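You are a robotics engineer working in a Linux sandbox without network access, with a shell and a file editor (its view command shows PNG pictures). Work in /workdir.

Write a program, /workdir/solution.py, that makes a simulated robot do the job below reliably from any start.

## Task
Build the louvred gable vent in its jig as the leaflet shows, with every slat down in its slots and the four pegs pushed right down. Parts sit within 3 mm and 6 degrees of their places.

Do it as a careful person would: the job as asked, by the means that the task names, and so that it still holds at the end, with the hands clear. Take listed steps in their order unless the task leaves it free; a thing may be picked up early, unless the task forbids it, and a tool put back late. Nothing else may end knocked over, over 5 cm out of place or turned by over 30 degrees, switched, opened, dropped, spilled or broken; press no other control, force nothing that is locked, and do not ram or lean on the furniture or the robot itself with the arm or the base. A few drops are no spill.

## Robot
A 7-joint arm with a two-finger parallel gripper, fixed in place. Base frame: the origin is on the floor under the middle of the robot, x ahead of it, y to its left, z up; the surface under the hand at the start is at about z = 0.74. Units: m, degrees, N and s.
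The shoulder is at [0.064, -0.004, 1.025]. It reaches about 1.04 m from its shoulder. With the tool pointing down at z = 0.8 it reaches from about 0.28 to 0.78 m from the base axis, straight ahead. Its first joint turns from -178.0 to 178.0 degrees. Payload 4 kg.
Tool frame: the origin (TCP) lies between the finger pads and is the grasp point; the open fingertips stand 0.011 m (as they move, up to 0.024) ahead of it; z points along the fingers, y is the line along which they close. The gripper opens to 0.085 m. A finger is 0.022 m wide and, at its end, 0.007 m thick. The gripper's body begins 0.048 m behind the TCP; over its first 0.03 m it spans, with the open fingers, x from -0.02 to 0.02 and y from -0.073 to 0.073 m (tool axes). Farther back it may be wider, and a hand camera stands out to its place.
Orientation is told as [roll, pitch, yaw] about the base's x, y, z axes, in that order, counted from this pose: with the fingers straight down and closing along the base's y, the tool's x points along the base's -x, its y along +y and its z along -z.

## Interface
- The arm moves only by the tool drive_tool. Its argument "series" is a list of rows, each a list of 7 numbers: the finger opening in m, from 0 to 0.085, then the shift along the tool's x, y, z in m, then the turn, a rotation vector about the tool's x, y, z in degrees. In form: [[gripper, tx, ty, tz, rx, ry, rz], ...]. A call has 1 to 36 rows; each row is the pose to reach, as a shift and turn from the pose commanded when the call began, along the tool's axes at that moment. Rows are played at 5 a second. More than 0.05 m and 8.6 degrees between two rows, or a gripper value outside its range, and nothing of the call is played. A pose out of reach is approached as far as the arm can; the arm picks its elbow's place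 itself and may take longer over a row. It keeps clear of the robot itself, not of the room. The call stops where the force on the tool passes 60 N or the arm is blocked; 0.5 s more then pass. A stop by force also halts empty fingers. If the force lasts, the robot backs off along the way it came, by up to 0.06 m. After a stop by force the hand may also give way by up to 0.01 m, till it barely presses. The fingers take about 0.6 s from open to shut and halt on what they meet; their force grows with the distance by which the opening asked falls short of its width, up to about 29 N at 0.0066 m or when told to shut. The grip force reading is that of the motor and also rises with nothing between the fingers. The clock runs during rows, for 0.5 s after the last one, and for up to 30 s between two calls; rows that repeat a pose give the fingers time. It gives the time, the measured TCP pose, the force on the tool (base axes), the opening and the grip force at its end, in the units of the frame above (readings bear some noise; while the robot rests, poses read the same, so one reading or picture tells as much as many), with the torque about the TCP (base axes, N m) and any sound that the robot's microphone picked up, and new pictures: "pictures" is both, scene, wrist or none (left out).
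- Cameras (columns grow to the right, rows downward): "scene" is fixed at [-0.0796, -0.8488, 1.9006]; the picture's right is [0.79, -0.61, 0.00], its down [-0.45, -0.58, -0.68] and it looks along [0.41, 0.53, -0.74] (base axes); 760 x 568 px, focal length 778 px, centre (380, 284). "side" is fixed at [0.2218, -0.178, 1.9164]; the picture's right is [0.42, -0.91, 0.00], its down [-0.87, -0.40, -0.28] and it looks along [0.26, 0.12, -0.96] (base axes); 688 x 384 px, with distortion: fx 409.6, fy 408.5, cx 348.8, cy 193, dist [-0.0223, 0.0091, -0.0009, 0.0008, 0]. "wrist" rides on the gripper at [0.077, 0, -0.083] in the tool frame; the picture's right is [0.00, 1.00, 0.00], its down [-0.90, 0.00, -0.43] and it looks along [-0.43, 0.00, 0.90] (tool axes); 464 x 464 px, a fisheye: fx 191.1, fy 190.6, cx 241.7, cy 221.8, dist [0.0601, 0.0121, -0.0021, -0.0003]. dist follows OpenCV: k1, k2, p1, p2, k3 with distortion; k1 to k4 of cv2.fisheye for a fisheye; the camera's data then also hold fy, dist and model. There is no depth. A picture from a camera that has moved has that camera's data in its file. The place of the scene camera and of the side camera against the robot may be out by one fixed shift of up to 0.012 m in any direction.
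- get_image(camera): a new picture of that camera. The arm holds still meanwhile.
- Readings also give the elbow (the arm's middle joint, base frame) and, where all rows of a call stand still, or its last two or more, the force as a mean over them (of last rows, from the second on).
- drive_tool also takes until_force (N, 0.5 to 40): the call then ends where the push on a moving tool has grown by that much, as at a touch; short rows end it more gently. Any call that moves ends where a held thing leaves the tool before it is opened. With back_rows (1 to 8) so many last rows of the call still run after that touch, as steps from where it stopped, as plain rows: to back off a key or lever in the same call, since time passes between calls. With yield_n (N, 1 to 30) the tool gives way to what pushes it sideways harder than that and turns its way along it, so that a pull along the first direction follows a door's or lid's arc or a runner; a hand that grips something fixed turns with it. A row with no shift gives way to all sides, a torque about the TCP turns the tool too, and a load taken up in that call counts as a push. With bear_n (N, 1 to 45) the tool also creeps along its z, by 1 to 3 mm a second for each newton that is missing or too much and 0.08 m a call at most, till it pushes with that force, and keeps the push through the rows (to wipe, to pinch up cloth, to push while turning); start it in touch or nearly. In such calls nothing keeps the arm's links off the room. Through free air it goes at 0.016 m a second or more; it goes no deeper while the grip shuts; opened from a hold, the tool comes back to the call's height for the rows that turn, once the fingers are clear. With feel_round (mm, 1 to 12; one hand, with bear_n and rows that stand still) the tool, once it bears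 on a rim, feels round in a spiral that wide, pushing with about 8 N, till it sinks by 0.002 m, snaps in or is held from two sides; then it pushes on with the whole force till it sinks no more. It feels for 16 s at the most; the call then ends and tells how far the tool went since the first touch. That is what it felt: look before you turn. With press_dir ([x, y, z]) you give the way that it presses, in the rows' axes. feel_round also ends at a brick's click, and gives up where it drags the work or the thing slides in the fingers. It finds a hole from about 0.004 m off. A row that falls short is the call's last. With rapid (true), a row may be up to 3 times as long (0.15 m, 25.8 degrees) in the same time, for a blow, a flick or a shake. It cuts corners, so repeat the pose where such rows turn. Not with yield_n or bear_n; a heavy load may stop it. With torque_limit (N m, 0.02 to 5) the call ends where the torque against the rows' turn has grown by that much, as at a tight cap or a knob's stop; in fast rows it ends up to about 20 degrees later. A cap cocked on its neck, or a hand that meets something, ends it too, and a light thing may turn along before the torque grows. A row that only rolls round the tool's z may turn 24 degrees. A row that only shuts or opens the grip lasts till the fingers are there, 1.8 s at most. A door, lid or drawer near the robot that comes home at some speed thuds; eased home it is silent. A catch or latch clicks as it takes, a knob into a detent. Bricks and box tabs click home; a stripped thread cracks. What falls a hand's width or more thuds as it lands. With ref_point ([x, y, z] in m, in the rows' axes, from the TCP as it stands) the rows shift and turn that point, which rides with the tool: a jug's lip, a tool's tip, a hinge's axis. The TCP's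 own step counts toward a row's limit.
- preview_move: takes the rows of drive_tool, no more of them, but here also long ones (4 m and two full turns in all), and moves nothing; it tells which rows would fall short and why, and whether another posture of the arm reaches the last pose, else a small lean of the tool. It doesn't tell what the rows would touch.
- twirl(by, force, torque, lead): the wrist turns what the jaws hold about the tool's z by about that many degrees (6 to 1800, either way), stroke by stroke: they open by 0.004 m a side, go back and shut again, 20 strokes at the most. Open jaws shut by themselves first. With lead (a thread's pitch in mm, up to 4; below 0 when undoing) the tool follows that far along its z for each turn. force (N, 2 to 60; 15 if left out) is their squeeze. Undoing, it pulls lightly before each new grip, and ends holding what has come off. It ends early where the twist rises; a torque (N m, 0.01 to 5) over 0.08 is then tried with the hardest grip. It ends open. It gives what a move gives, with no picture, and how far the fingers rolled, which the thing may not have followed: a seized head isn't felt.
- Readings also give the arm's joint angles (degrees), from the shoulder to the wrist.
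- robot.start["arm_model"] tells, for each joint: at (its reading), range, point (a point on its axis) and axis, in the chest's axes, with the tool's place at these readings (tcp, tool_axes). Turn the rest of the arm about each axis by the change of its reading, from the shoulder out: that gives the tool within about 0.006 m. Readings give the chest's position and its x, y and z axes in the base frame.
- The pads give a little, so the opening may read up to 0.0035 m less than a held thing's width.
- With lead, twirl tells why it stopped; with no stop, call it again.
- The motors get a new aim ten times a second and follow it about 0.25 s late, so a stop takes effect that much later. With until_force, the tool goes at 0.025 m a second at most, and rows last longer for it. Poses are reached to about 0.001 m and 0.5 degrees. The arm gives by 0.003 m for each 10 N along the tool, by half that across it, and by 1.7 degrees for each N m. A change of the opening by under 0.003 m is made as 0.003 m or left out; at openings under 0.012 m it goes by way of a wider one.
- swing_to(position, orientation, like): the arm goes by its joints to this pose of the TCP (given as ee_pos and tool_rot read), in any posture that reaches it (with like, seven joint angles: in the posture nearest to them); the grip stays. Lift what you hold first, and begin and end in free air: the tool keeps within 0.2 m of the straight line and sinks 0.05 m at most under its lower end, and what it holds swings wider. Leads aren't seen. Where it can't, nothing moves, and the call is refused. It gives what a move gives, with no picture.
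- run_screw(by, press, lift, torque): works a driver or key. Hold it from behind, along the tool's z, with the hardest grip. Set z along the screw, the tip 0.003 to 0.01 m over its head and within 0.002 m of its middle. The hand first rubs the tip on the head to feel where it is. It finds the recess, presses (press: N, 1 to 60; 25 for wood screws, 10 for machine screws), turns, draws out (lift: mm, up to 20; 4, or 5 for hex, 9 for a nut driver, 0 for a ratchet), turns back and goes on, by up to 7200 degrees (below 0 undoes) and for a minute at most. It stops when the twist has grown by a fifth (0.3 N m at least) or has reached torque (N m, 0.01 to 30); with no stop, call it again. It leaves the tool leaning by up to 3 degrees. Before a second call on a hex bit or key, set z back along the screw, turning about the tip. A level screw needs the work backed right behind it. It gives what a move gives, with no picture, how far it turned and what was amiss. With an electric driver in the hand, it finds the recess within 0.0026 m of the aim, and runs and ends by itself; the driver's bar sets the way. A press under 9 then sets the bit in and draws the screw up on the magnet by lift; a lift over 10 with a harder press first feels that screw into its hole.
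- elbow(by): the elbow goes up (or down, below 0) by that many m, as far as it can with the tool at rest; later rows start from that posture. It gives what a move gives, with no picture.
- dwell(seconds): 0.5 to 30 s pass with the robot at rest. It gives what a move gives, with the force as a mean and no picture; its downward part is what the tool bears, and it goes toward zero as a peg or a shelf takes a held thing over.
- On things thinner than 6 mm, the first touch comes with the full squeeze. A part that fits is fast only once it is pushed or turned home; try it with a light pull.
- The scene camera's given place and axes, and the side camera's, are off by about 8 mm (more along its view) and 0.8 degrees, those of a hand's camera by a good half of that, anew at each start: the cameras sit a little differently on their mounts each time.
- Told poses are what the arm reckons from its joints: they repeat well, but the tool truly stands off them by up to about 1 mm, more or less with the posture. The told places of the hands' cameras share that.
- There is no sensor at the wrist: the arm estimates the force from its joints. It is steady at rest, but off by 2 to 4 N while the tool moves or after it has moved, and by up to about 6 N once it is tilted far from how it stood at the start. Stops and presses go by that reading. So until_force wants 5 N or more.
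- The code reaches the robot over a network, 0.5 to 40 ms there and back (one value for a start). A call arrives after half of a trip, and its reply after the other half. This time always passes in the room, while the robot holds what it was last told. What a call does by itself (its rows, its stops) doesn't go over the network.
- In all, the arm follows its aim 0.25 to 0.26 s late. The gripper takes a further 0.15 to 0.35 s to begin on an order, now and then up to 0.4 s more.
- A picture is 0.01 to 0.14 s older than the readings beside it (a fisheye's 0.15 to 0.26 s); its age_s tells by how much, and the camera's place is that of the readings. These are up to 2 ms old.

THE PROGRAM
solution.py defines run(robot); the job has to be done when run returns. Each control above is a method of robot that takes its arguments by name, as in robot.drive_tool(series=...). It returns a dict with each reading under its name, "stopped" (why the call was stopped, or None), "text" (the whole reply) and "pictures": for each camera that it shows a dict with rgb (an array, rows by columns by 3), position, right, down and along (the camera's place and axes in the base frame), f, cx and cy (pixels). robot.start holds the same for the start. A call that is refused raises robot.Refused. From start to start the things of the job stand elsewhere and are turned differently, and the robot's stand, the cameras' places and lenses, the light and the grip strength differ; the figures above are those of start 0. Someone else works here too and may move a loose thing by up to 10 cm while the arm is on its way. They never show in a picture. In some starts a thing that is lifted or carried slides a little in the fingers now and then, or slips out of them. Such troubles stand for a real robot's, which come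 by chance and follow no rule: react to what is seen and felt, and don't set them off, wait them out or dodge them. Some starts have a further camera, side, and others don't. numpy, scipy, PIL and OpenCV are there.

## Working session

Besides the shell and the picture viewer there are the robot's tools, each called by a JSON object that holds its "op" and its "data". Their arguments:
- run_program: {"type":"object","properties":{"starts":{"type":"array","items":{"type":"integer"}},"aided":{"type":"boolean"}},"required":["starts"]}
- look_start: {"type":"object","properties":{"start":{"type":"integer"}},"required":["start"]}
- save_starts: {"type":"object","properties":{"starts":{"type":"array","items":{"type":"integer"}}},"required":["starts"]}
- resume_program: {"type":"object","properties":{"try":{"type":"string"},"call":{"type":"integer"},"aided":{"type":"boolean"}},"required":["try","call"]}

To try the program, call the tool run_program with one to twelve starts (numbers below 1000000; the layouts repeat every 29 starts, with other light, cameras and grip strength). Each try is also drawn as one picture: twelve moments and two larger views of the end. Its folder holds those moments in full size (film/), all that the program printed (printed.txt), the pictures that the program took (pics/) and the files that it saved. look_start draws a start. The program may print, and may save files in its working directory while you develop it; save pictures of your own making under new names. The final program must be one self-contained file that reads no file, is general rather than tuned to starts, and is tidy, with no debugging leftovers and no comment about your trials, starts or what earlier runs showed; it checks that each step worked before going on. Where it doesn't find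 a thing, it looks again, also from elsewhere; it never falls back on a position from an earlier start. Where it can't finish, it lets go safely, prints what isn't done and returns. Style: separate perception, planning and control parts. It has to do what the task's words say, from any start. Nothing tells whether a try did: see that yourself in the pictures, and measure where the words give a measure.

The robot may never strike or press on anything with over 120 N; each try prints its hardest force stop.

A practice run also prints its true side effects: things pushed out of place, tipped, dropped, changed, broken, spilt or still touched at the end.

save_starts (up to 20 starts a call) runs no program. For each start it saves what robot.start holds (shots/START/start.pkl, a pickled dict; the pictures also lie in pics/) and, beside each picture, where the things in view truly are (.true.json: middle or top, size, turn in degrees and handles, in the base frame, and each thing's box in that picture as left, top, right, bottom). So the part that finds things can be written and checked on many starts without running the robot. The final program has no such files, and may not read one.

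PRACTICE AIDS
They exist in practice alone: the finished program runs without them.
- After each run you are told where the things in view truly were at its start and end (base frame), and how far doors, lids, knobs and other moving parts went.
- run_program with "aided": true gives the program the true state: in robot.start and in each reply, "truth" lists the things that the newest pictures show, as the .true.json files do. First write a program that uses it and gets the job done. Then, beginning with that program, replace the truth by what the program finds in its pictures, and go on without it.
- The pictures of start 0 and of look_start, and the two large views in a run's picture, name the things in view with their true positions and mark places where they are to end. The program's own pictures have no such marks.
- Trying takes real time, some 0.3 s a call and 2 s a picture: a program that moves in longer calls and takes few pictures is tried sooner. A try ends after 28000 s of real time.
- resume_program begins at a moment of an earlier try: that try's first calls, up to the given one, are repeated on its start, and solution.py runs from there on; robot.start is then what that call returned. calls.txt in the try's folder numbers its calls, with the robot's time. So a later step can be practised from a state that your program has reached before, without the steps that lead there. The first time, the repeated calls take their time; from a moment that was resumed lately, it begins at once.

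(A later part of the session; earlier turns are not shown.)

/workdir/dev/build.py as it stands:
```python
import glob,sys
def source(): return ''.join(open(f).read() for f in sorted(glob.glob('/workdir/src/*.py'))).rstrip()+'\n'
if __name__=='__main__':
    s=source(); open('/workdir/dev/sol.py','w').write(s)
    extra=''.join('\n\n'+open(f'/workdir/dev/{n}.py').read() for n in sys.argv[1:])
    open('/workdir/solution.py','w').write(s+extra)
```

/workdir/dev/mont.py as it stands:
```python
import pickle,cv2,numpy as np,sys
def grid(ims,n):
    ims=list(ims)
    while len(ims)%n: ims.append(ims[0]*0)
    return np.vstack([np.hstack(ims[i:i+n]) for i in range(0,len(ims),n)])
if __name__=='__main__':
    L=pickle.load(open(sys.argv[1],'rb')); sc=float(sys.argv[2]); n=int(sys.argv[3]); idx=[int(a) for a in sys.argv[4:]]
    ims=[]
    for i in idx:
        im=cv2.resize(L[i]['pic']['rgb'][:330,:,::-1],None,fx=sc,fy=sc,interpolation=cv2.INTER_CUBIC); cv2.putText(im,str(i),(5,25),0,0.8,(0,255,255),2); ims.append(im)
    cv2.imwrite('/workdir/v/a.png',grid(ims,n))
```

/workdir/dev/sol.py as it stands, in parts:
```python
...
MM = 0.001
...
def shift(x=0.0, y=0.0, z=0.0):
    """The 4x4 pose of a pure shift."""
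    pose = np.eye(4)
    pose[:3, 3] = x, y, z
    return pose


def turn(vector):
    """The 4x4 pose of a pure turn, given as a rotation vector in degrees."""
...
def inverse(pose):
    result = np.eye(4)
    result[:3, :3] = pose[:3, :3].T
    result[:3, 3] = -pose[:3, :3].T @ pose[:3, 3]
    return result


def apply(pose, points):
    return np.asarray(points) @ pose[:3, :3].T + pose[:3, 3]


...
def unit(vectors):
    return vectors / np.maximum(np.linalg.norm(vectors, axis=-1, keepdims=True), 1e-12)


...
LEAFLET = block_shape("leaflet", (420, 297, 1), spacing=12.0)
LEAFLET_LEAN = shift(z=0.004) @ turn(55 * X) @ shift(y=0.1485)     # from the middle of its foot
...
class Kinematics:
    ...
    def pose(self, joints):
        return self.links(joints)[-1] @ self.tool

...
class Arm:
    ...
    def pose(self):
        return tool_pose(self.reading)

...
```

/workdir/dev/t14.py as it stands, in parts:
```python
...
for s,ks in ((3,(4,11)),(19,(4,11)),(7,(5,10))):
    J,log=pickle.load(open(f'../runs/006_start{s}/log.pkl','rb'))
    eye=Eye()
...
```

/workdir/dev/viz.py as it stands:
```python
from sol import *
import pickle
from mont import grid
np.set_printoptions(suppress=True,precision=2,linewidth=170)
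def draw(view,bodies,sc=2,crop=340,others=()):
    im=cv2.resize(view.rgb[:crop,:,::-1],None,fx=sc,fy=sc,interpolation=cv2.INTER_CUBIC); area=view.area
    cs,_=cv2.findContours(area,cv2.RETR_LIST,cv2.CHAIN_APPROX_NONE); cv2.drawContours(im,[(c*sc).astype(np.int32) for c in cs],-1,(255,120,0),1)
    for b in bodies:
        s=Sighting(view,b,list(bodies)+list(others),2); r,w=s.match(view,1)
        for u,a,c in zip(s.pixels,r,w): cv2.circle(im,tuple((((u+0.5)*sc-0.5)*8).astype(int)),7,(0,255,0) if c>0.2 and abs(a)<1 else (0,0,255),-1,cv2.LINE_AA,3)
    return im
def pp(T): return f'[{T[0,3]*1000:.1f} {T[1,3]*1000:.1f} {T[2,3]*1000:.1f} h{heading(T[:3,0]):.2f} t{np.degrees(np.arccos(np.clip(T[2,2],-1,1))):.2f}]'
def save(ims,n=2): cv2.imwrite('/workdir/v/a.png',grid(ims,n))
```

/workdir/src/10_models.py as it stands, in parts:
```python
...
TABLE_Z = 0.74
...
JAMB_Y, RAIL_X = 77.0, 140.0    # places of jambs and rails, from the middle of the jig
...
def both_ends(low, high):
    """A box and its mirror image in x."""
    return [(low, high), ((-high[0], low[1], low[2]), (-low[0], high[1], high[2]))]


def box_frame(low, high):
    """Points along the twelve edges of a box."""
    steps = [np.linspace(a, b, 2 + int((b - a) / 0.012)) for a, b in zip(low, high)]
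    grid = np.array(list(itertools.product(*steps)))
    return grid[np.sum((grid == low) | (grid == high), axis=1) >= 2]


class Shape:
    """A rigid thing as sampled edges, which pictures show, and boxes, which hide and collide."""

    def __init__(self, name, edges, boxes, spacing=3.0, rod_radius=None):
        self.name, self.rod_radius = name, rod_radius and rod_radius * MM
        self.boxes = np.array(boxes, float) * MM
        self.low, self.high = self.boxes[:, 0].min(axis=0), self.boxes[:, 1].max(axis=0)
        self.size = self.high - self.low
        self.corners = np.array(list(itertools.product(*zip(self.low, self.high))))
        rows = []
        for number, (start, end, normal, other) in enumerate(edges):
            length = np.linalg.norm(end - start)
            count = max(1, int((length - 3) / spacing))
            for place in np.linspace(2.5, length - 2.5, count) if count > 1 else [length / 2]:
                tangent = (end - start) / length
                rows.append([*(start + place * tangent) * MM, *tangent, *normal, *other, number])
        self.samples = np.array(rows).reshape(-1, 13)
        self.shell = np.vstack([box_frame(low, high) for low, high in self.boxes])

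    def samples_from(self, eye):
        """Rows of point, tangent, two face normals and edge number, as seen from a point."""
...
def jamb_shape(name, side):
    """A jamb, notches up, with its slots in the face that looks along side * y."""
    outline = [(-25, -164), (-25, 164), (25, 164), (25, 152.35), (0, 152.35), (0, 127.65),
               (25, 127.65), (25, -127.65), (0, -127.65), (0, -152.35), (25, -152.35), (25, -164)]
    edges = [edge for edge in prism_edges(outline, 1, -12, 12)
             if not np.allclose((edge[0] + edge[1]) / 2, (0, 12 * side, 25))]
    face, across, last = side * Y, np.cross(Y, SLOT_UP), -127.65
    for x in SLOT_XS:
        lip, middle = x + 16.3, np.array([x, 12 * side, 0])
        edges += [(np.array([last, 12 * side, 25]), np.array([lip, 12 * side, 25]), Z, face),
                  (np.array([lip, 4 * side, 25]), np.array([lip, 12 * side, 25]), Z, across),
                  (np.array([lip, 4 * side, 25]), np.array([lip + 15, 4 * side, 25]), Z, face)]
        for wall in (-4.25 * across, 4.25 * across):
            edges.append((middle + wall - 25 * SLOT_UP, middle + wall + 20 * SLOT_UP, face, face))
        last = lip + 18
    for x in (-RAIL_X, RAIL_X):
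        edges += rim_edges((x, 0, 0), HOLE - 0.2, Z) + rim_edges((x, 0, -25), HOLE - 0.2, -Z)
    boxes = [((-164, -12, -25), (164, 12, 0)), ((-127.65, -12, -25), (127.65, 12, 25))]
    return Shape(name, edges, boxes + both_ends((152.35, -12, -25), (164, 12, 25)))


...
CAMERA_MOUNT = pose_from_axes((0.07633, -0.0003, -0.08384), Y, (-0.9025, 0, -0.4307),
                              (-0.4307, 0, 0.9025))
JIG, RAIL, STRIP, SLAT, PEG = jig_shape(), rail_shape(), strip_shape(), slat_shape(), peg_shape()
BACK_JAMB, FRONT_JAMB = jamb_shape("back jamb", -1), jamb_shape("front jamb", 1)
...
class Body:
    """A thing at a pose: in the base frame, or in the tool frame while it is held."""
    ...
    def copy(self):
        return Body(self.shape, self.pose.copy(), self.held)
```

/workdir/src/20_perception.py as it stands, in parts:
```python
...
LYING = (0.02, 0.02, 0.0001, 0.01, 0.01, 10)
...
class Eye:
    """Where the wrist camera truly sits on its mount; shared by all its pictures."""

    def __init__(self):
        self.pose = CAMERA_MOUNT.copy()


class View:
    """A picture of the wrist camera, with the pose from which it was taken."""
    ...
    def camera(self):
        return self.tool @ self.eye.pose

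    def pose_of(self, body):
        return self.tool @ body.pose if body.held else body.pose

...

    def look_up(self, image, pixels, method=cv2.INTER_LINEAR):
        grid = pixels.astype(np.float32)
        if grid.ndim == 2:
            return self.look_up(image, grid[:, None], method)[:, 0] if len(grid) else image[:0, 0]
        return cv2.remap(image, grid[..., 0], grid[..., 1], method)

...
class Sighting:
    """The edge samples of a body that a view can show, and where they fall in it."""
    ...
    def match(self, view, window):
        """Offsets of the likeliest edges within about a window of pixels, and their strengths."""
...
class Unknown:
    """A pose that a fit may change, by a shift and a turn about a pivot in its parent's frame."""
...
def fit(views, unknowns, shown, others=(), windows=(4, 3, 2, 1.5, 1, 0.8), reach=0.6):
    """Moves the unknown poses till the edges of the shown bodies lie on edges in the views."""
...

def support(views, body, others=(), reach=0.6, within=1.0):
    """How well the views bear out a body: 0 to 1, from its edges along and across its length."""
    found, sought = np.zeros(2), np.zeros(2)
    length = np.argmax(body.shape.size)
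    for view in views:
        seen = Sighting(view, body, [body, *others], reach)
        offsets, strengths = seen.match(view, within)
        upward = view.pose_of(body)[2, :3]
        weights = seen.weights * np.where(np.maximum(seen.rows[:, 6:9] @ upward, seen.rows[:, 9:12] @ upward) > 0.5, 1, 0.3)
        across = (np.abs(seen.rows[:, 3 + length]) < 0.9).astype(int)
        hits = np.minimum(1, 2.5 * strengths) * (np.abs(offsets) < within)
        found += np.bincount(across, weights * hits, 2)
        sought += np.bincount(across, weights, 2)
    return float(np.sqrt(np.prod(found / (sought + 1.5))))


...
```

View /workdir/v/a.png

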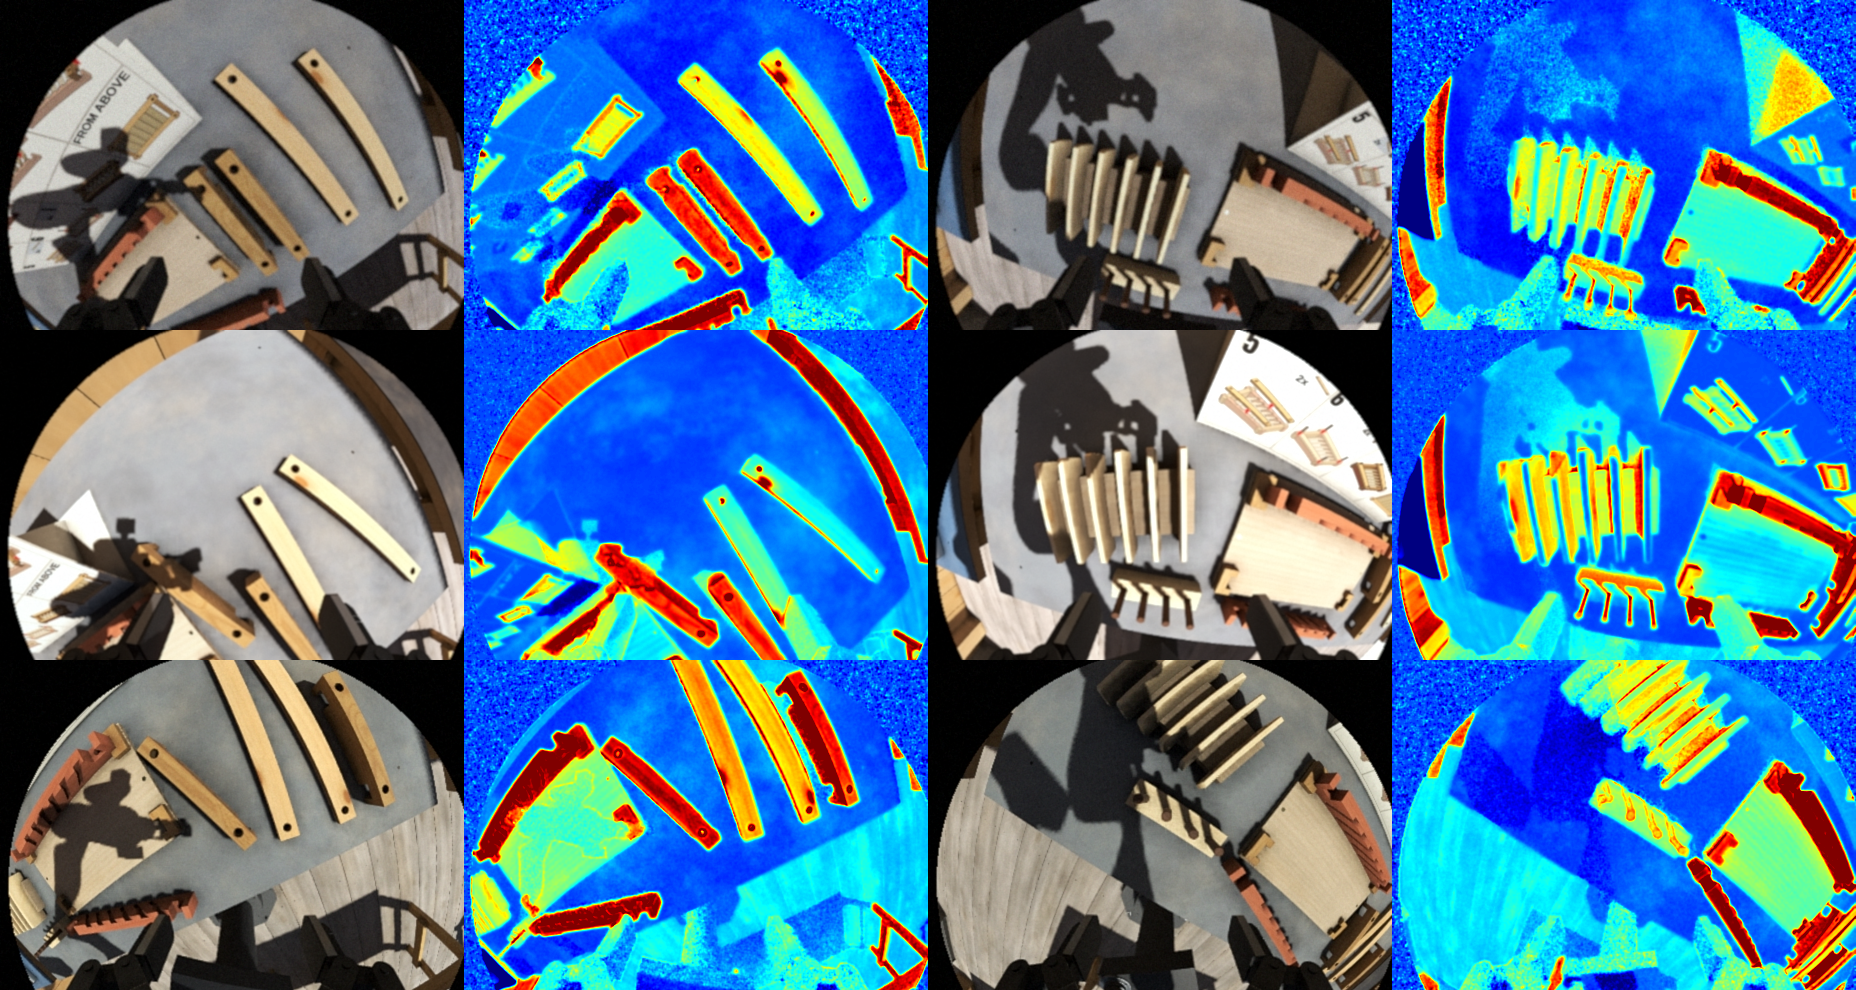

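```bash
cd /workdir; python3 - <<'E'
import re
p='src/10_models.py'; s=open(p).read()
s=s.replace('''class Shape:
    """A rigid thing as sampled edges, which pictures show, and boxes, which hide and collide."""

    def __init__(self, name, edges, boxes, spacing=3.0, rod_radius=None):
        self.name, self.rod_radius = name, rod_radius and rod_radius * MM
''','''def box_pieces(low, high):
    """The corners of the short pieces into which a box is cut to draw it through a fisheye."""
    cuts = [np.linspace(a, b, 2 + int((b - a) / 0.06)) for a, b in zip(low, high)]
    spans = itertools.product(*(zip(cut, cut[1:]) for cut in cuts))
    return [list(itertools.product(*span)) for span in spans]


class Shape:
    """A rigid thing as sampled edges, which pictures show, and boxes, which hide and collide."""

    def __init__(self, name, edges, boxes, spacing=3.0, rod_radius=None, colour="wood"):
        self.name, self.colour, self.rod_radius = name, colour, rod_radius and rod_radius * MM
''')
s=s.replace('''        self.shell = np.vstack([box_frame(low, high) for low, high in self.boxes])
''','''        self.shell = np.vstack([box_frame(low, high) for low, high in self.boxes])
        self.pieces = np.vstack([box_pieces(low, high) for low, high in self.boxes])
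''')
s=s.replace('''both_ends((152.35, -12, -25), (164, 12, 25)))''','''both_ends((152.35, -12, -25), (164, 12, 25)), colour="red")''')
open(p,'w').write(s)
p='src/20_perception.py'; s=open(p).read()
s=s.replace('''    """Where the wrist camera truly sits on its mount; shared by all its pictures."""

    def __init__(self):
        self.pose = CAMERA_MOUNT.copy()
''','''    """The wrist camera's true place on its mount and its colour cast; shared by all its pictures."""

    def __init__(self):
        self.pose, self.cast = CAMERA_MOUNT.copy(), np.zeros(3)

    def balance(self, views):
        """Takes the cast from the table, the coolest large surface in the views."""
        logs = np.vstack([view.logs[view.area > 0] for view in views])
        logs = logs[(logs[:, 1] > np.median(logs[:, 1])) & (logs.max(axis=1) < np.log(250))]
        warmth = logs[:, 0] - logs[:, 2]
        cool = logs[warmth < np.percentile(warmth, 30)]
        self.cast = np.median(cool - cool[:, 1:2], axis=0)
''')
s=s.replace('''    def look_up(self, image''','''    def coloured(self, colour):
        """How much each pixel looks like bare wood, red wood or white paper, from 0 to 1."""
        red, green, blue = np.moveaxis(self.logs - self.eye.cast, -1, 0)
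        glare = np.clip((self.logs[..., 0] - np.log(245)) * 12, 0, 1)
        wood = (red - blue + 0.1 * glare - 0.1) / 0.1
        level = {"wood": wood, "red": (red - green + 0.1 * glare - 0.24) / 0.1}[colour]
        return np.clip(level, 0, 1).astype(np.float32)

    def silhouette(self, bodies):
        mask = np.zeros(self.area.shape, np.uint8)
        for body in bodies:
            for corners in self.pixels(apply(self.pose_of(body), body.shape.pieces)):
                cv2.fillConvexPoly(mask, cv2.convexHull(np.round(corners).astype(np.int32)), 1)
        return mask

    def look_up(self, image''')
i=s.index('def support(')
s=s[:i]+'''def edge_support(views, body, others=(), reach=0.6, within=1.0):
    """How well edges in the views bear out a body, both along and across its length: 0 to 1."""
    found, sought = np.zeros(2), np.zeros(2)
    length = np.argmax(body.shape.size)
    for view in views:
        seen = Sighting(view, body, [body, *others], reach)
        offsets, strengths = seen.match(view, within)
        upward = view.pose_of(body)[2, :3]
        on_top = np.maximum(seen.rows[:, 6:9] @ upward, seen.rows[:, 9:12] @ upward) > 0.5
        weights = seen.weights * np.where(on_top, 1, 0.3)
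        across = (np.abs(seen.rows[:, 3 + length]) < 0.9).astype(int)
        hits = np.minimum(1, 2.5 * strengths) * (np.abs(offsets) < within)
        found += np.bincount(across, weights * hits, 2)
        sought += np.bincount(across, weights, 2)
    return float(np.sqrt(np.prod(found / (sought + 1.5))))


def colour_support(views, body, others=()):
    """How well a body's colour fills its outline in the views, and ends there: 0 to 1."""
    found, sought = np.zeros(2), np.zeros(2)
    for view in views:
        inside, level = view.silhouette([body]), view.coloured(body.shape.colour)
        near, far = (cv2.dilate(inside, np.ones((size, size), np.uint8)) for size in (3, 9))
        around = (far > near) & (cv2.dilate(view.silhouette(others), np.ones((3, 3), np.uint8)) == 0)
        for k, (mask, value) in enumerate(((inside > 0, level), (around, 1 - level))):
            mask &= view.area > 0
            found[k] += value[mask].sum()
            sought[k] += mask.sum()
    return (found + [0, 10]) / (sought + [30, 10])


class PlaneMap:
    """Edges and one colour of several views, laid over each other on a level plane."""

    def __init__(self, views, colour, height, middle, radius, cell):
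        self.middle, self.cell = np.asarray(middle[:2]), cell
        steps = np.arange(-int(radius / cell), int(radius / cell) + 1) * cell
        xs, ys = np.meshgrid(steps + middle[0], steps + middle[1])
        points = np.stack([xs, ys, np.full_like(xs, height)], axis=-1)
        total, weight = np.zeros(xs.shape + (3,), np.float32), np.full(xs.shape, 1e-6, np.float32)
        for view in views:
            pixels = view.pixels(points)
            rays = points - view.camera[:3, 3]
            lengths = np.linalg.norm(rays, axis=-1)
            share = view.look_up(view.area, pixels, cv2.INTER_NEAREST) * (rays[..., 2] / lengths ** 2) ** 4
            logs = view.look_up(view.logs, pixels)
            dx, dy = (cv2.Sobel(logs, cv2.CV_32F, *order) / 8 for order in ((1, 0), (0, 1)))
            stretch = np.sum(dx * dx - dy * dy, axis=-1), np.sum(2 * dx * dy, axis=-1)
            size = np.hypot(*stretch) + 1e-9
            slope = np.sqrt(size) * lengths / (view.focal[0] * cell)
            strength = slope / (slope + 0.1) / size
            layers = stretch[0] * strength, stretch[1] * strength, view.look_up(view.coloured(colour), pixels)
            total += np.stack(layers, -1) * share[..., None]
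            weight += share
        self.layers = total / weight[..., None]

    def rectangles(self, length, width, count):
        """The likeliest places (x, y, heading) of a rectangle of the map's colour."""
        size = len(self.layers)
        long, wide = length / self.cell, width / self.cell
        best, best_angle = np.zeros((size, size), np.float32), np.zeros((size, size), np.float32)
        for angle in np.linspace(0, 180, int(long * 0.8), endpoint=False):
            double = np.radians(2 * angle)
            ends = self.layers[..., 0] * np.cos(double) + self.layers[..., 1] * np.sin(double)
            spin = cv2.getRotationMatrix2D(((size - 1) / 2,) * 2, angle, 1)
            ends, fill = (cv2.warpAffine(layer.astype(np.float32), spin, (size, size))
                          for layer in (ends, self.layers[..., 2]))
            score = cv2.blur(fill, (odd(long - 2), odd(wide - 2))) ** 4
            for layer, dx, dy in ((cv2.blur(-ends, (odd(long - 2), 1)), 0, wide / 2),
                                  (cv2.blur(ends, (1, odd(wide - 2))), long / 2, 0),
                                  (1.2 - cv2.blur(fill, (3, odd(wide - 2))), long / 2 + 2.5, 0)):
                layer = np.sqrt(np.maximum(layer, 0.02))
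                for sign in (-1, 1):
                    score *= cv2.warpAffine(layer, np.float32([[1, 0, sign * dx], [0, 1, sign * dy]]), (size, size))
            score = cv2.warpAffine(score, spin, (size, size), flags=cv2.INTER_LINEAR | cv2.WARP_INVERSE_MAP)
            best_angle[score > best] = angle
            best = np.maximum(best, score)
        rows, columns = np.nonzero((best == cv2.dilate(best, np.ones((7, 7), np.uint8))) & (best > 0.002))
        order = np.argsort(-best[rows, columns])[:count]
        return [(*(self.middle + (np.array([c, r]) - (size - 1) / 2) * self.cell), float(best_angle[r, c]))
                for r, c in zip(rows[order], columns[order])]


def odd(number):
    return max(1, int(number) // 2 * 2 + 1)


'''
open(p,'w').write(s)
E
cd dev; python3 build.py; cat > t13.py <<'E'
from viz import *
import sys,time
def lying(x,y,angle,height): return shift(x,y,TABLE_Z+height)@turn(angle*Z)
BACK_SEAT=shift(0,JAMB_Y*MM,37*MM)
for s in (3,19,7):
    J,log=pickle.load(open(f'../runs/006_start{s}/log.pkl','rb'))
    eye=Eye(); V=[View(l['pic'],l['opening'],eye) for l in log]; eye.balance(V[:3])
    t=time.time()
    pm=PlaneMap(V[:3],'red',TABLE_Z+0.055,(0.45,0.05),0.65,0.004)
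    c=pm.rectangles(0.328,0.024,5)
    print(s,pp(J@BACK_SEAT),time.time()-t,eye.cast)
    for x,y,a in c:
        for f in (0,180):
            t=time.time()
            bj=Body(BACK_JAMB,lying(x,y,a+f,0.037)); 
            fit(V[:3],[Unknown(bj,LYING)],[bj],windows=(4,3,2,1.5),reach=0.8)
            jig=Body(JIG,bj.pose@inverse(BACK_SEAT))
            fit(V[:3],[Unknown(jig,(0.01,0.01,0.005,0.01,0.01,3))],[jig],[bj],windows=(5,4,3,2,1.5),reach=0.8)
            print('  ',pp(bj.pose),'%.2f %.2f'%(edge_support(V[:3],bj,[jig],0.8,1.5),edge_support(V[:3],jig,[bj],0.8,1.5)),colour_support(V[:3],bj),colour_support(V[:3],jig,[bj]),round(time.time()-t,1))
E
python3 t13.py
```

```text
3 [612.0 -130.0 777.0 h-90.00 t0.00] 0.4407317638397217 [-0.01  0.    0.01]
   [354.0 -164.1 777.0 h83.36 t0.00] 0.69 0.51 [0.82 0.98] [0.69 0.28] 0.2
   [352.5 -163.9 777.0 h-96.06 t0.00] 0.73 0.58 [0.83 1.  ] [0.4  0.89] 0.1
   [610.4 -126.9 777.0 h92.03 t0.00] 0.70 0.58 [0.85 0.79] [0.5  0.59] 0.2
   [611.2 -126.9 777.0 h-88.01 t0.00] 0.67 0.81 [0.86 0.8 ] [0.97 0.9 ] 0.2
   [613.5 -94.6 777.0 h93.84 t0.00] 0.63 0.58 [0.79 0.81] [0.45 0.58] 0.2
   [613.9 -94.8 777.0 h-86.25 t0.00] 0.64 0.62 [0.78 0.81] [0.93 0.67] 0.2
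   [362.2 -130.5 777.0 h80.89 t0.00] 0.55 0.49 [0.72 0.87] [0.73 0.31] 0.2
   [360.9 -130.5 777.0 h-99.34 t0.00] 0.55 0.48 [0.74 0.88] [0.36 0.73] 0.2
   [606.6 -166.7 777.0 h89.32 t0.00] 0.70 0.54 [0.76 0.71] [0.51 0.53] 0.2
   [607.1 -165.7 777.0 h-90.62 t0.00] 0.69 0.58 [0.77 0.72] [0.91 0.62] 0.2
19 [631.0 376.0 777.0 h-45.00 t0.00] 0.40993404388427734 [ 0.01  0.   -0.  ]
   [489.8 199.4 776.9 h129.50 t0.00] 0.82 0.44 [0.87 0.95] [0.83 0.47] 0.2
   [490.1 199.6 776.9 h-50.54 t0.00] 0.75 0.41 [0.87 0.96] [0.3 0.8] 0.2
   [651.0 366.9 777.0 h130.88 t0.00] 0.53 0.56 [0.81 0.82] [0.69 0.2 ] 0.2
   [651.1 367.1 777.0 h-49.09 t0.00] 0.56 0.75 [0.81 0.82] [0.98 0.62] 0.2
   [619.3 405.0 777.0 h135.01 t0.00] 0.63 0.62 [0.85 0.93] [0.65 0.3 ] 0.2
   [619.1 406.0 777.0 h-45.05 t0.00] 0.72 0.53 [0.85 0.93] [0.93 0.54] 0.2
   [666.5 347.7 777.0 h130.96 t0.00] 0.53 0.53 [0.77 0.81] [0.71 0.21] 0.2
   [666.9 347.3 777.0 h-49.33 t0.00] 0.57 0.52 [0.77 0.81] [0.93 0.44] 0.2
   [511.2 173.5 776.9 h129.69 t0.00] 0.51 0.35 [0.78 0.92] [0.77 0.45] 0.2
   [510.3 174.9 776.9 h-50.47 t0.00] 0.52 0.36 [0.79 0.93] [0.29 0.8 ] 0.2
7 [525.0 482.0 777.0 h-45.00 t0.00] 0.3718140125274658 [-0.01  0.   -0.05]
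   [520.4 483.7 777.0 h135.12 t0.00] 0.86 0.69 [0.91 0.96] [0.52 0.38] 0.2
   [520.6 483.9 777.0 h-44.77 t0.00] 0.94 0.95 [0.9  0.96] [0.99 0.86] 0.2
   [537.7 454.9 777.0 h130.26 t0.00] 0.67 0.67 [0.71 0.78] [0.51 0.36] 0.2
   [538.2 454.7 777.0 h-49.64 t0.00] 0.69 0.65 [0.71 0.78] [0.92 0.57] 0.2
   [328.7 329.6 777.0 h119.47 t0.00] 0.70 0.64 [0.86 1.  ] [0.74 0.59] 0.2
   [328.2 329.9 777.0 h-60.63 t0.00] 0.76 0.59 [0.85 1.  ] [0.37 0.8 ] 0.2
   [326.0 344.8 777.0 h116.03 t0.00] 0.62 0.59 [0.76 0.89] [0.75 0.54] 0.2
   [326.0 345.2 777.0 h-64.01 t0.00] 0.62 0.54 [0.76 0.89] [0.37 0.79] 0.2
   [348.6 301.1 777.0 h121.49 t0.00] 0.61 0.55 [0.74 0.95] [0.67 0.43] 0.2
   [349.5 301.2 777.0 h-58.34 t0.00] 0.58 0.49 [0.74 0.95] [0.35 0.77] 0.2
```

```bash
cd /workdir/dev; cat > t15.py <<'E'
from viz import *
import sys,time
BACK_SEAT=shift(0,JAMB_Y*MM,37*MM)
def scan(views,shape,poses,blur=1.5):
    total=np.zeros((len(poses),4)); count=np.zeros((len(poses),4))+3
    rows=shape.samples[shape.samples[:,2]>0]
    side=np.unique(rows[:,12],return_inverse=True)[1]
    for view in views:
        logs=cv2.GaussianBlur(view.logs.mean(axis=2),(0,0),blur)
        grad=np.dstack([cv2.Sobel(logs,cv2.CV_32F,*o)/8 for o in ((1,0),(0,1))])
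        P=np.einsum('nij,kj->nki',poses[:,:3,:3],rows[:,:3])+poses[:,None,:3,3]
        T=np.einsum('nij,kj->nki',poses[:,:3,:3],rows[:,3:6])
        px=view.pixels(P); t=unit(view.pixels(P+T*MM)-px)
        g=view.look_up(grad,px); ok=view.look_up(view.area,px,cv2.INTER_NEAREST)
        s=np.abs(g[...,0]*t[...,1]-g[...,1]*t[...,0]); s=s/(s+0.02)*ok
        for k in range(4): total[:,k]+=s[:,side==k].sum(1); count[:,k]+=ok[:,side==k].sum(1)
    return total/count
ims=[]
for s in (3,19,7):
    J,log=pickle.load(open(f'../runs/006_start{s}/log.pkl','rb'))
    eye=Eye(); V=[View(l['pic'],l['opening'],eye) for l in log]; eye.balance(V[:3])
    jig=Body(JIG,J.copy()); bj=Body(BACK_JAMB,J@BACK_SEAT)
    t=time.time()
    sd=fit(V[6:10],[Unknown(jig,LYING),Unknown(bj,LYING),Unknown(eye,(.01,.01,.01,.7,.7,.7))],[jig,bj],windows=(8,6,5,4,3,2,1.5,1,1))
    print(pp(jig.pose),pp(inverse(jig.pose)@bj.pose),(eye.pose[:3,3]-CAMERA_MOUNT[:3,3])*1000,sd[2]*[1000,1000,1000,1,1,1],edge_support(V[6:10],jig,[bj]),edge_support(V[6:10],bj,[jig]),time.time()-t)
    G=list(itertools.product(np.arange(-.16,.16,.012),np.arange(.1,.26,.008),np.arange(-16,17,2)))
    poses=np.array([jig.pose@shift(x,y)@turn(a*Z)@LEAFLET_LEAN for x,y,a in G])
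    t=time.time(); sc=scan(V,LEAFLET,poses); tot=np.prod(sc,axis=1)**.25; o=np.argsort(-tot)[:3]
    print([(np.round(G[k],3),sc[k]) for k in o],time.time()-t)
    lf=Body(LEAFLET,poses[o[0]])
    fit(V,[Unknown(lf,(.02,.02,.005,3,3,3))],[lf],[jig,bj],windows=(6,5,4,3,2,2),reach=1); print(pp(inverse(J)@lf.pose))
    ims+=[draw(V[k],[lf],1,340,[jig,bj]) for k in (0,1,4,11)]
save(ims,4)
E
python3 t15.py
```

```text
[534.7 -131.1 740.0 h-90.15 t0.00] [-0.1 77.1 37.0 h-0.00 t0.00] [-2.39  5.12  3.51] [0.12 0.22 0.09 0.04 0.03 0.04] 0.9318564598484613 0.8104389403008717 0.4022235870361328
[(array([ -0.16,   0.1 , -16.  ]), array([0.48, 0.37, 0.  , 0.15])), (array([ -0.16,   0.1 , -14.  ]), array([0.48, 0.41, 0.  , 0.15])), (array([ -0.16,   0.1 , -12.  ]), array([0.48, 0.38, 0.  , 0.13]))] 6.486511945724487
[-133.7 176.9 124.4 h-16.86 t56.42]
[574.3 324.6 739.8 h-45.06 t0.00] [3.3 74.9 37.3 h1.16 t0.01] [-4.32  2.67  7.14] [0.21 0.31 0.12 0.06 0.05 0.06] 0.45245997429991186 0.267092883805367 0.39858460426330566
[(array([ -0.16,   0.1 , -16.  ]), array([0.47, 0.38, 0.  , 0.18])), (array([ -0.16,   0.1 , -14.  ]), array([0.49, 0.39, 0.  , 0.14])), (array([ -0.16,   0.1 , -12.  ]), array([0.53, 0.43, 0.  , 0.13]))] 6.322946548461914
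[-141.1 181.2 122.1 h-15.70 t54.88]
[470.3 427.7 740.0 h-44.97 t0.00] [-0.1 77.0 37.1 h-0.01 t0.00] [ 1.89  4.2  -1.47] [0.11 0.2  0.09 0.04 0.02 0.04] 0.9626423693135862 0.8623338679136726 0.39285898208618164
[(array([ -0.16,   0.1 , -16.  ]), array([0.48, 0.35, 0.  , 0.2 ])), (array([ -0.16,   0.1 , -14.  ]), array([0.49, 0.39, 0.  , 0.18])), (array([ -0.16,   0.1 , -12.  ]), array([0.47, 0.4 , 0.  , 0.16]))] 6.3880980014801025
[-136.2 184.2 125.8 h-17.08 t54.59]
```

View /workdir/v/a.png

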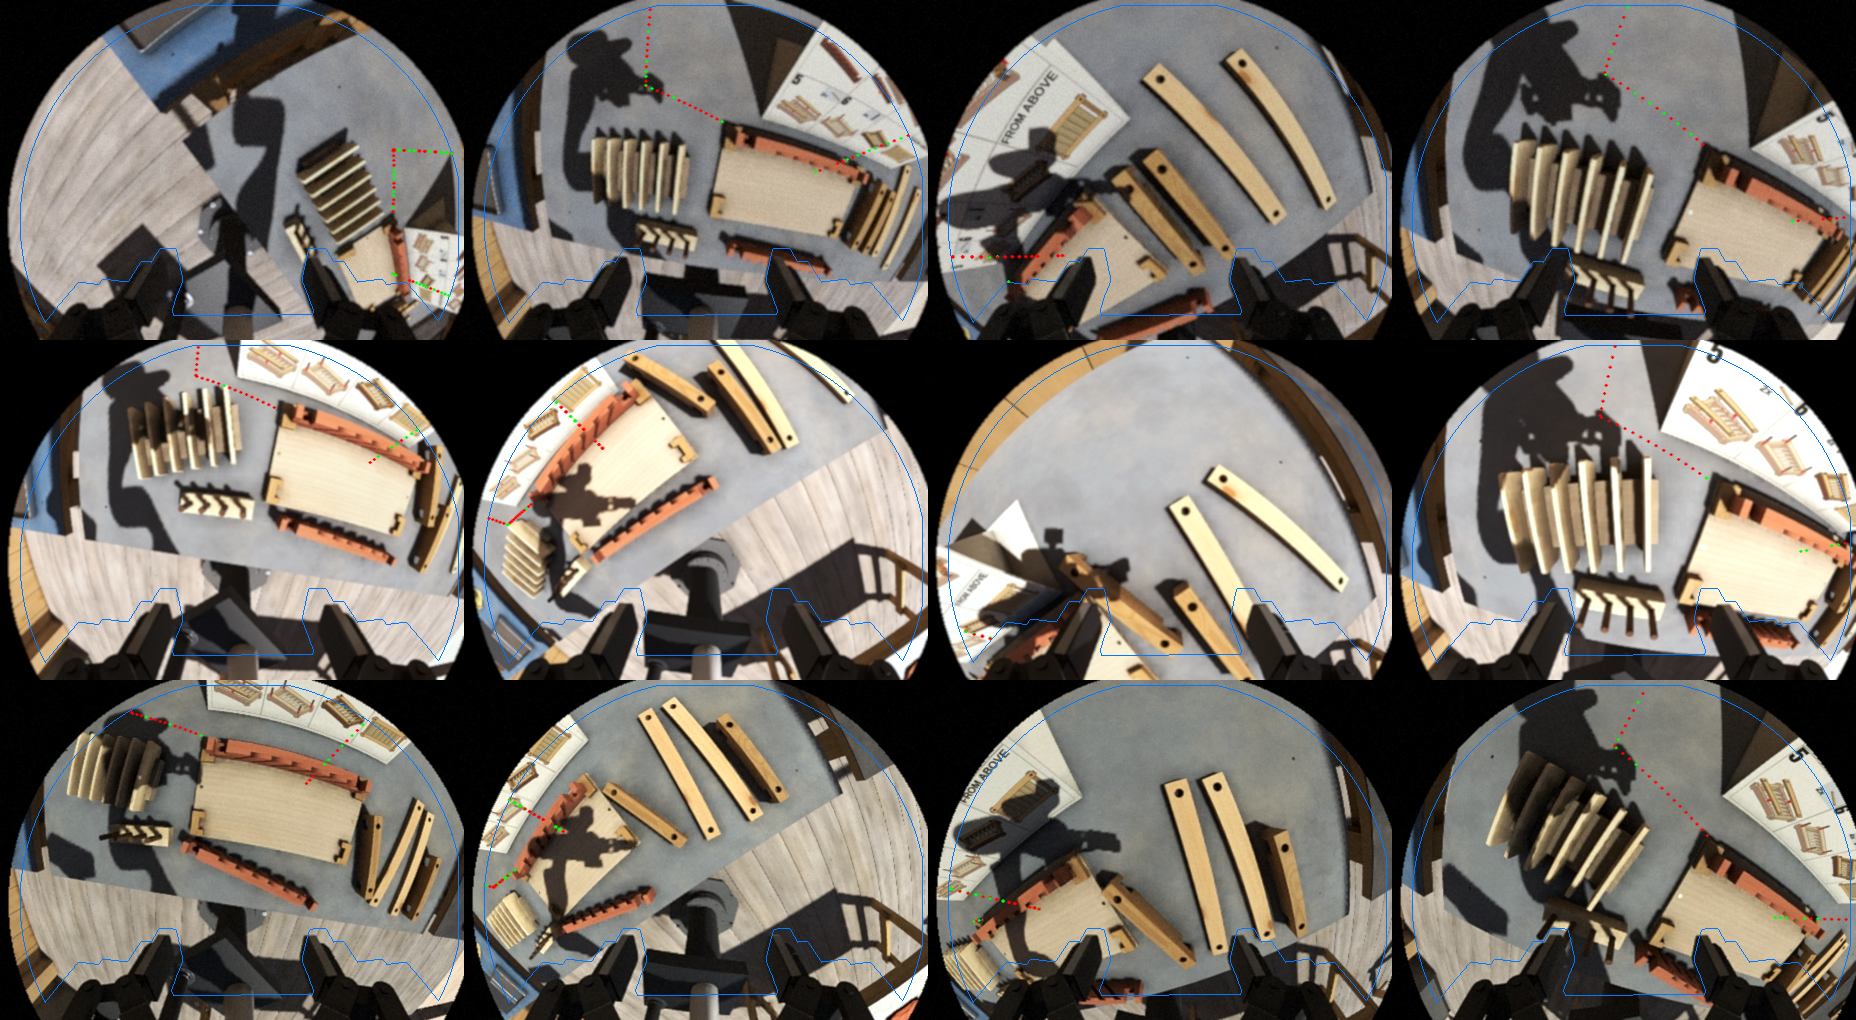

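```bash
cd /workdir/dev; cat > t15.py <<'E'
from viz import *
import sys,time
BACK_SEAT=shift(0,JAMB_Y*MM,37*MM)
def scan(views,shape,poses,blur=1.5):
    total=np.zeros((len(poses),4)); count=np.zeros((len(poses),4))+3
    rows=shape.samples[(shape.samples[:,2]>0)&(shape.samples[:,5]==0)][::2]
    side=np.unique(rows[:,12],return_inverse=True)[1]
    for view in views:
        logs=cv2.GaussianBlur(view.logs.mean(axis=2),(0,0),blur)
        grad=np.dstack([cv2.Sobel(logs,cv2.CV_32F,*o)/8 for o in ((1,0),(0,1))])
        P=np.einsum('nij,kj->nki',poses[:,:3,:3],rows[:,:3])+poses[:,None,:3,3]
        T=np.einsum('nij,kj->nki',poses[:,:3,:3],rows[:,3:6])
        px=view.pixels(P); t=unit(view.pixels(P+T*MM)-px)
        g=view.look_up(grad,px); ok=view.look_up(view.area,px,cv2.INTER_NEAREST)
        s=np.abs(g[...,0]*t[...,1]-g[...,1]*t[...,0]); s=s/(s+0.02)*ok
        for k in range(4): total[:,k]+=s[:,side==k].sum(1); count[:,k]+=ok[:,side==k].sum(1)
    return total/count
ims=[]
rng=np.random.default_rng(0)
for s in (3,19,7):
    J,log=pickle.load(open(f'../runs/006_start{s}/log.pkl','rb'))
    eye=Eye(); V=[View(l['pic'],l['opening'],eye) for l in log]; eye.balance(V[:3])
    H=[V[k] for k in (1,5,8,11)]
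    best=None;out=[]
    for k in range(16):
        jig=Body(JIG,J@shift(*rng.normal(0,.004,2))); bj=Body(BACK_JAMB,jig.pose@BACK_SEAT)
        eye.pose=shift(*rng.normal(0,.005,3))@CAMERA_MOUNT
        fit(H,[Unknown(jig,LYING),Unknown(bj,LYING),Unknown(eye,(.01,.01,.01,.7,.7,.7),expected=CAMERA_MOUNT)],[jig,bj],windows=(6,5,4,3,2,1.5,1))
        sc=edge_support(H,jig,[bj])*edge_support(H,bj,[jig]); out.append(sc)
        if best is None or sc>best[0]: best=sc,jig,bj,eye.pose
    print(np.array(out)); _,jig,bj,eye.pose=best
    sd=fit(V[6:10]+H,[Unknown(jig,LYING),Unknown(bj,LYING),Unknown(eye,(.01,.01,.01,.7,.7,.7),expected=CAMERA_MOUNT)],[jig,bj],windows=(4,3,2,1.5,1,1))
    print(pp(jig.pose),pp(inverse(jig.pose)@bj.pose),(eye.pose[:3,3]-CAMERA_MOUNT[:3,3])*1000,sd[2]*[1000,1000,1000,1,1,1],edge_support(V[6:10],jig,[bj]),edge_support(V[6:10],bj,[jig]))
    pickle.dump((jig.pose,eye.pose),open(f'cal{s}.pkl','wb'))
    G=list(itertools.product(np.arange(-.16,.16,.012),np.arange(.1,.26,.008),np.arange(-16,17,2)))
    poses=np.array([jig.pose@shift(x,y)@turn(a*Z)@LEAFLET_LEAN for x,y,a in G])
    t=time.time(); sc=scan(V,LEAFLET,poses); tot=np.prod(sc+.1,axis=1)**.25; o=np.argsort(-tot)[:3]
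    print([(np.round(G[k],3),sc[k]) for k in o],time.time()-t)
    lf=Body(LEAFLET,poses[o[0]])
    fit(V,[Unknown(lf,(.02,.02,.005,3,3,3))],[lf],[jig,bj],windows=(6,5,4,3,2,2),reach=1); print(pp(inverse(J)@lf.pose))
    ims+=[draw(V[k],[lf],1,340,[jig,bj]) for k in (0,1,4,11)]
save(ims,4)
E
python3 t15.py
```

```text
[0.47 0.38 0.3  0.78 0.4  0.45 0.78 0.78 0.78 0.64 0.4  0.39 0.38 0.48 0.49 0.61]
[534.7 -131.0 740.0 h-90.09 t0.01] [-0.0 77.1 37.0 h-0.03 t0.01] [-2.34  4.72  3.48] [0.09 0.09 0.09 0.02 0.02 0.01] 0.9282577311021244 0.808084208883679
[(array([0.1 , 0.14, 2.  ]), array([0.72, 0.57, 0.  , 0.65])), (array([0.1 , 0.14, 0.  ]), array([0.72, 0.55, 0.  , 0.66])), (array([0.1 , 0.13, 0.  ]), array([0.71, 0.53, 0.  , 0.64]))] 2.895009756088257
[102.5 219.8 126.3 h0.46 t55.28]
[0.23 0.29 0.61 0.28 0.83 0.17 0.45 0.31 0.38 0.14 0.25 0.33 0.46 0.15 0.61 0.21]
[576.1 321.8 739.9 h-45.00 t0.00] [-0.1 77.1 37.2 h-0.01 t0.01] [-4.36 -1.47 15.38] [0.08 0.07 0.08 0.01 0.02 0.01] 0.9599796915072534 0.8665989134418355
[(array([-0.08,  0.12, -6.  ]), array([0.59, 0.51, 0.  , 0.67])), (array([-0.08,  0.12, -4.  ]), array([0.51, 0.53, 0.  , 0.72])), (array([-0.08,  0.13, -4.  ]), array([0.7 , 0.42, 0.  , 0.64]))] 2.777898073196411
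[-65.8 205.4 130.8 h-4.71 t58.23]
[0.71 0.73 0.74 0.31 0.86 0.86 0.48 0.45 0.86 0.55 0.32 0.66 0.86 0.46 0.37 0.34]
[470.3 427.7 739.9 h-45.03 t0.00] [-0.1 77.0 37.1 h-0.01 t0.00] [ 1.76  4.29 -1.5 ] [0.09 0.08 0.09 0.02 0.02 0.01] 0.9622061004581682 0.8610387560923186
[(array([0.02, 0.17, 0.  ]), array([0.83, 0.51, 0.  , 0.75])), (array([ 0.02,  0.17, -2.  ]), array([0.83, 0.48, 0.  , 0.63])), (array([0.02, 0.17, 2.  ]), array([0.68, 0.48, 0.  , 0.73]))] 2.7929341793060303
[21.4 247.6 132.2 h-0.81 t59.00]
```

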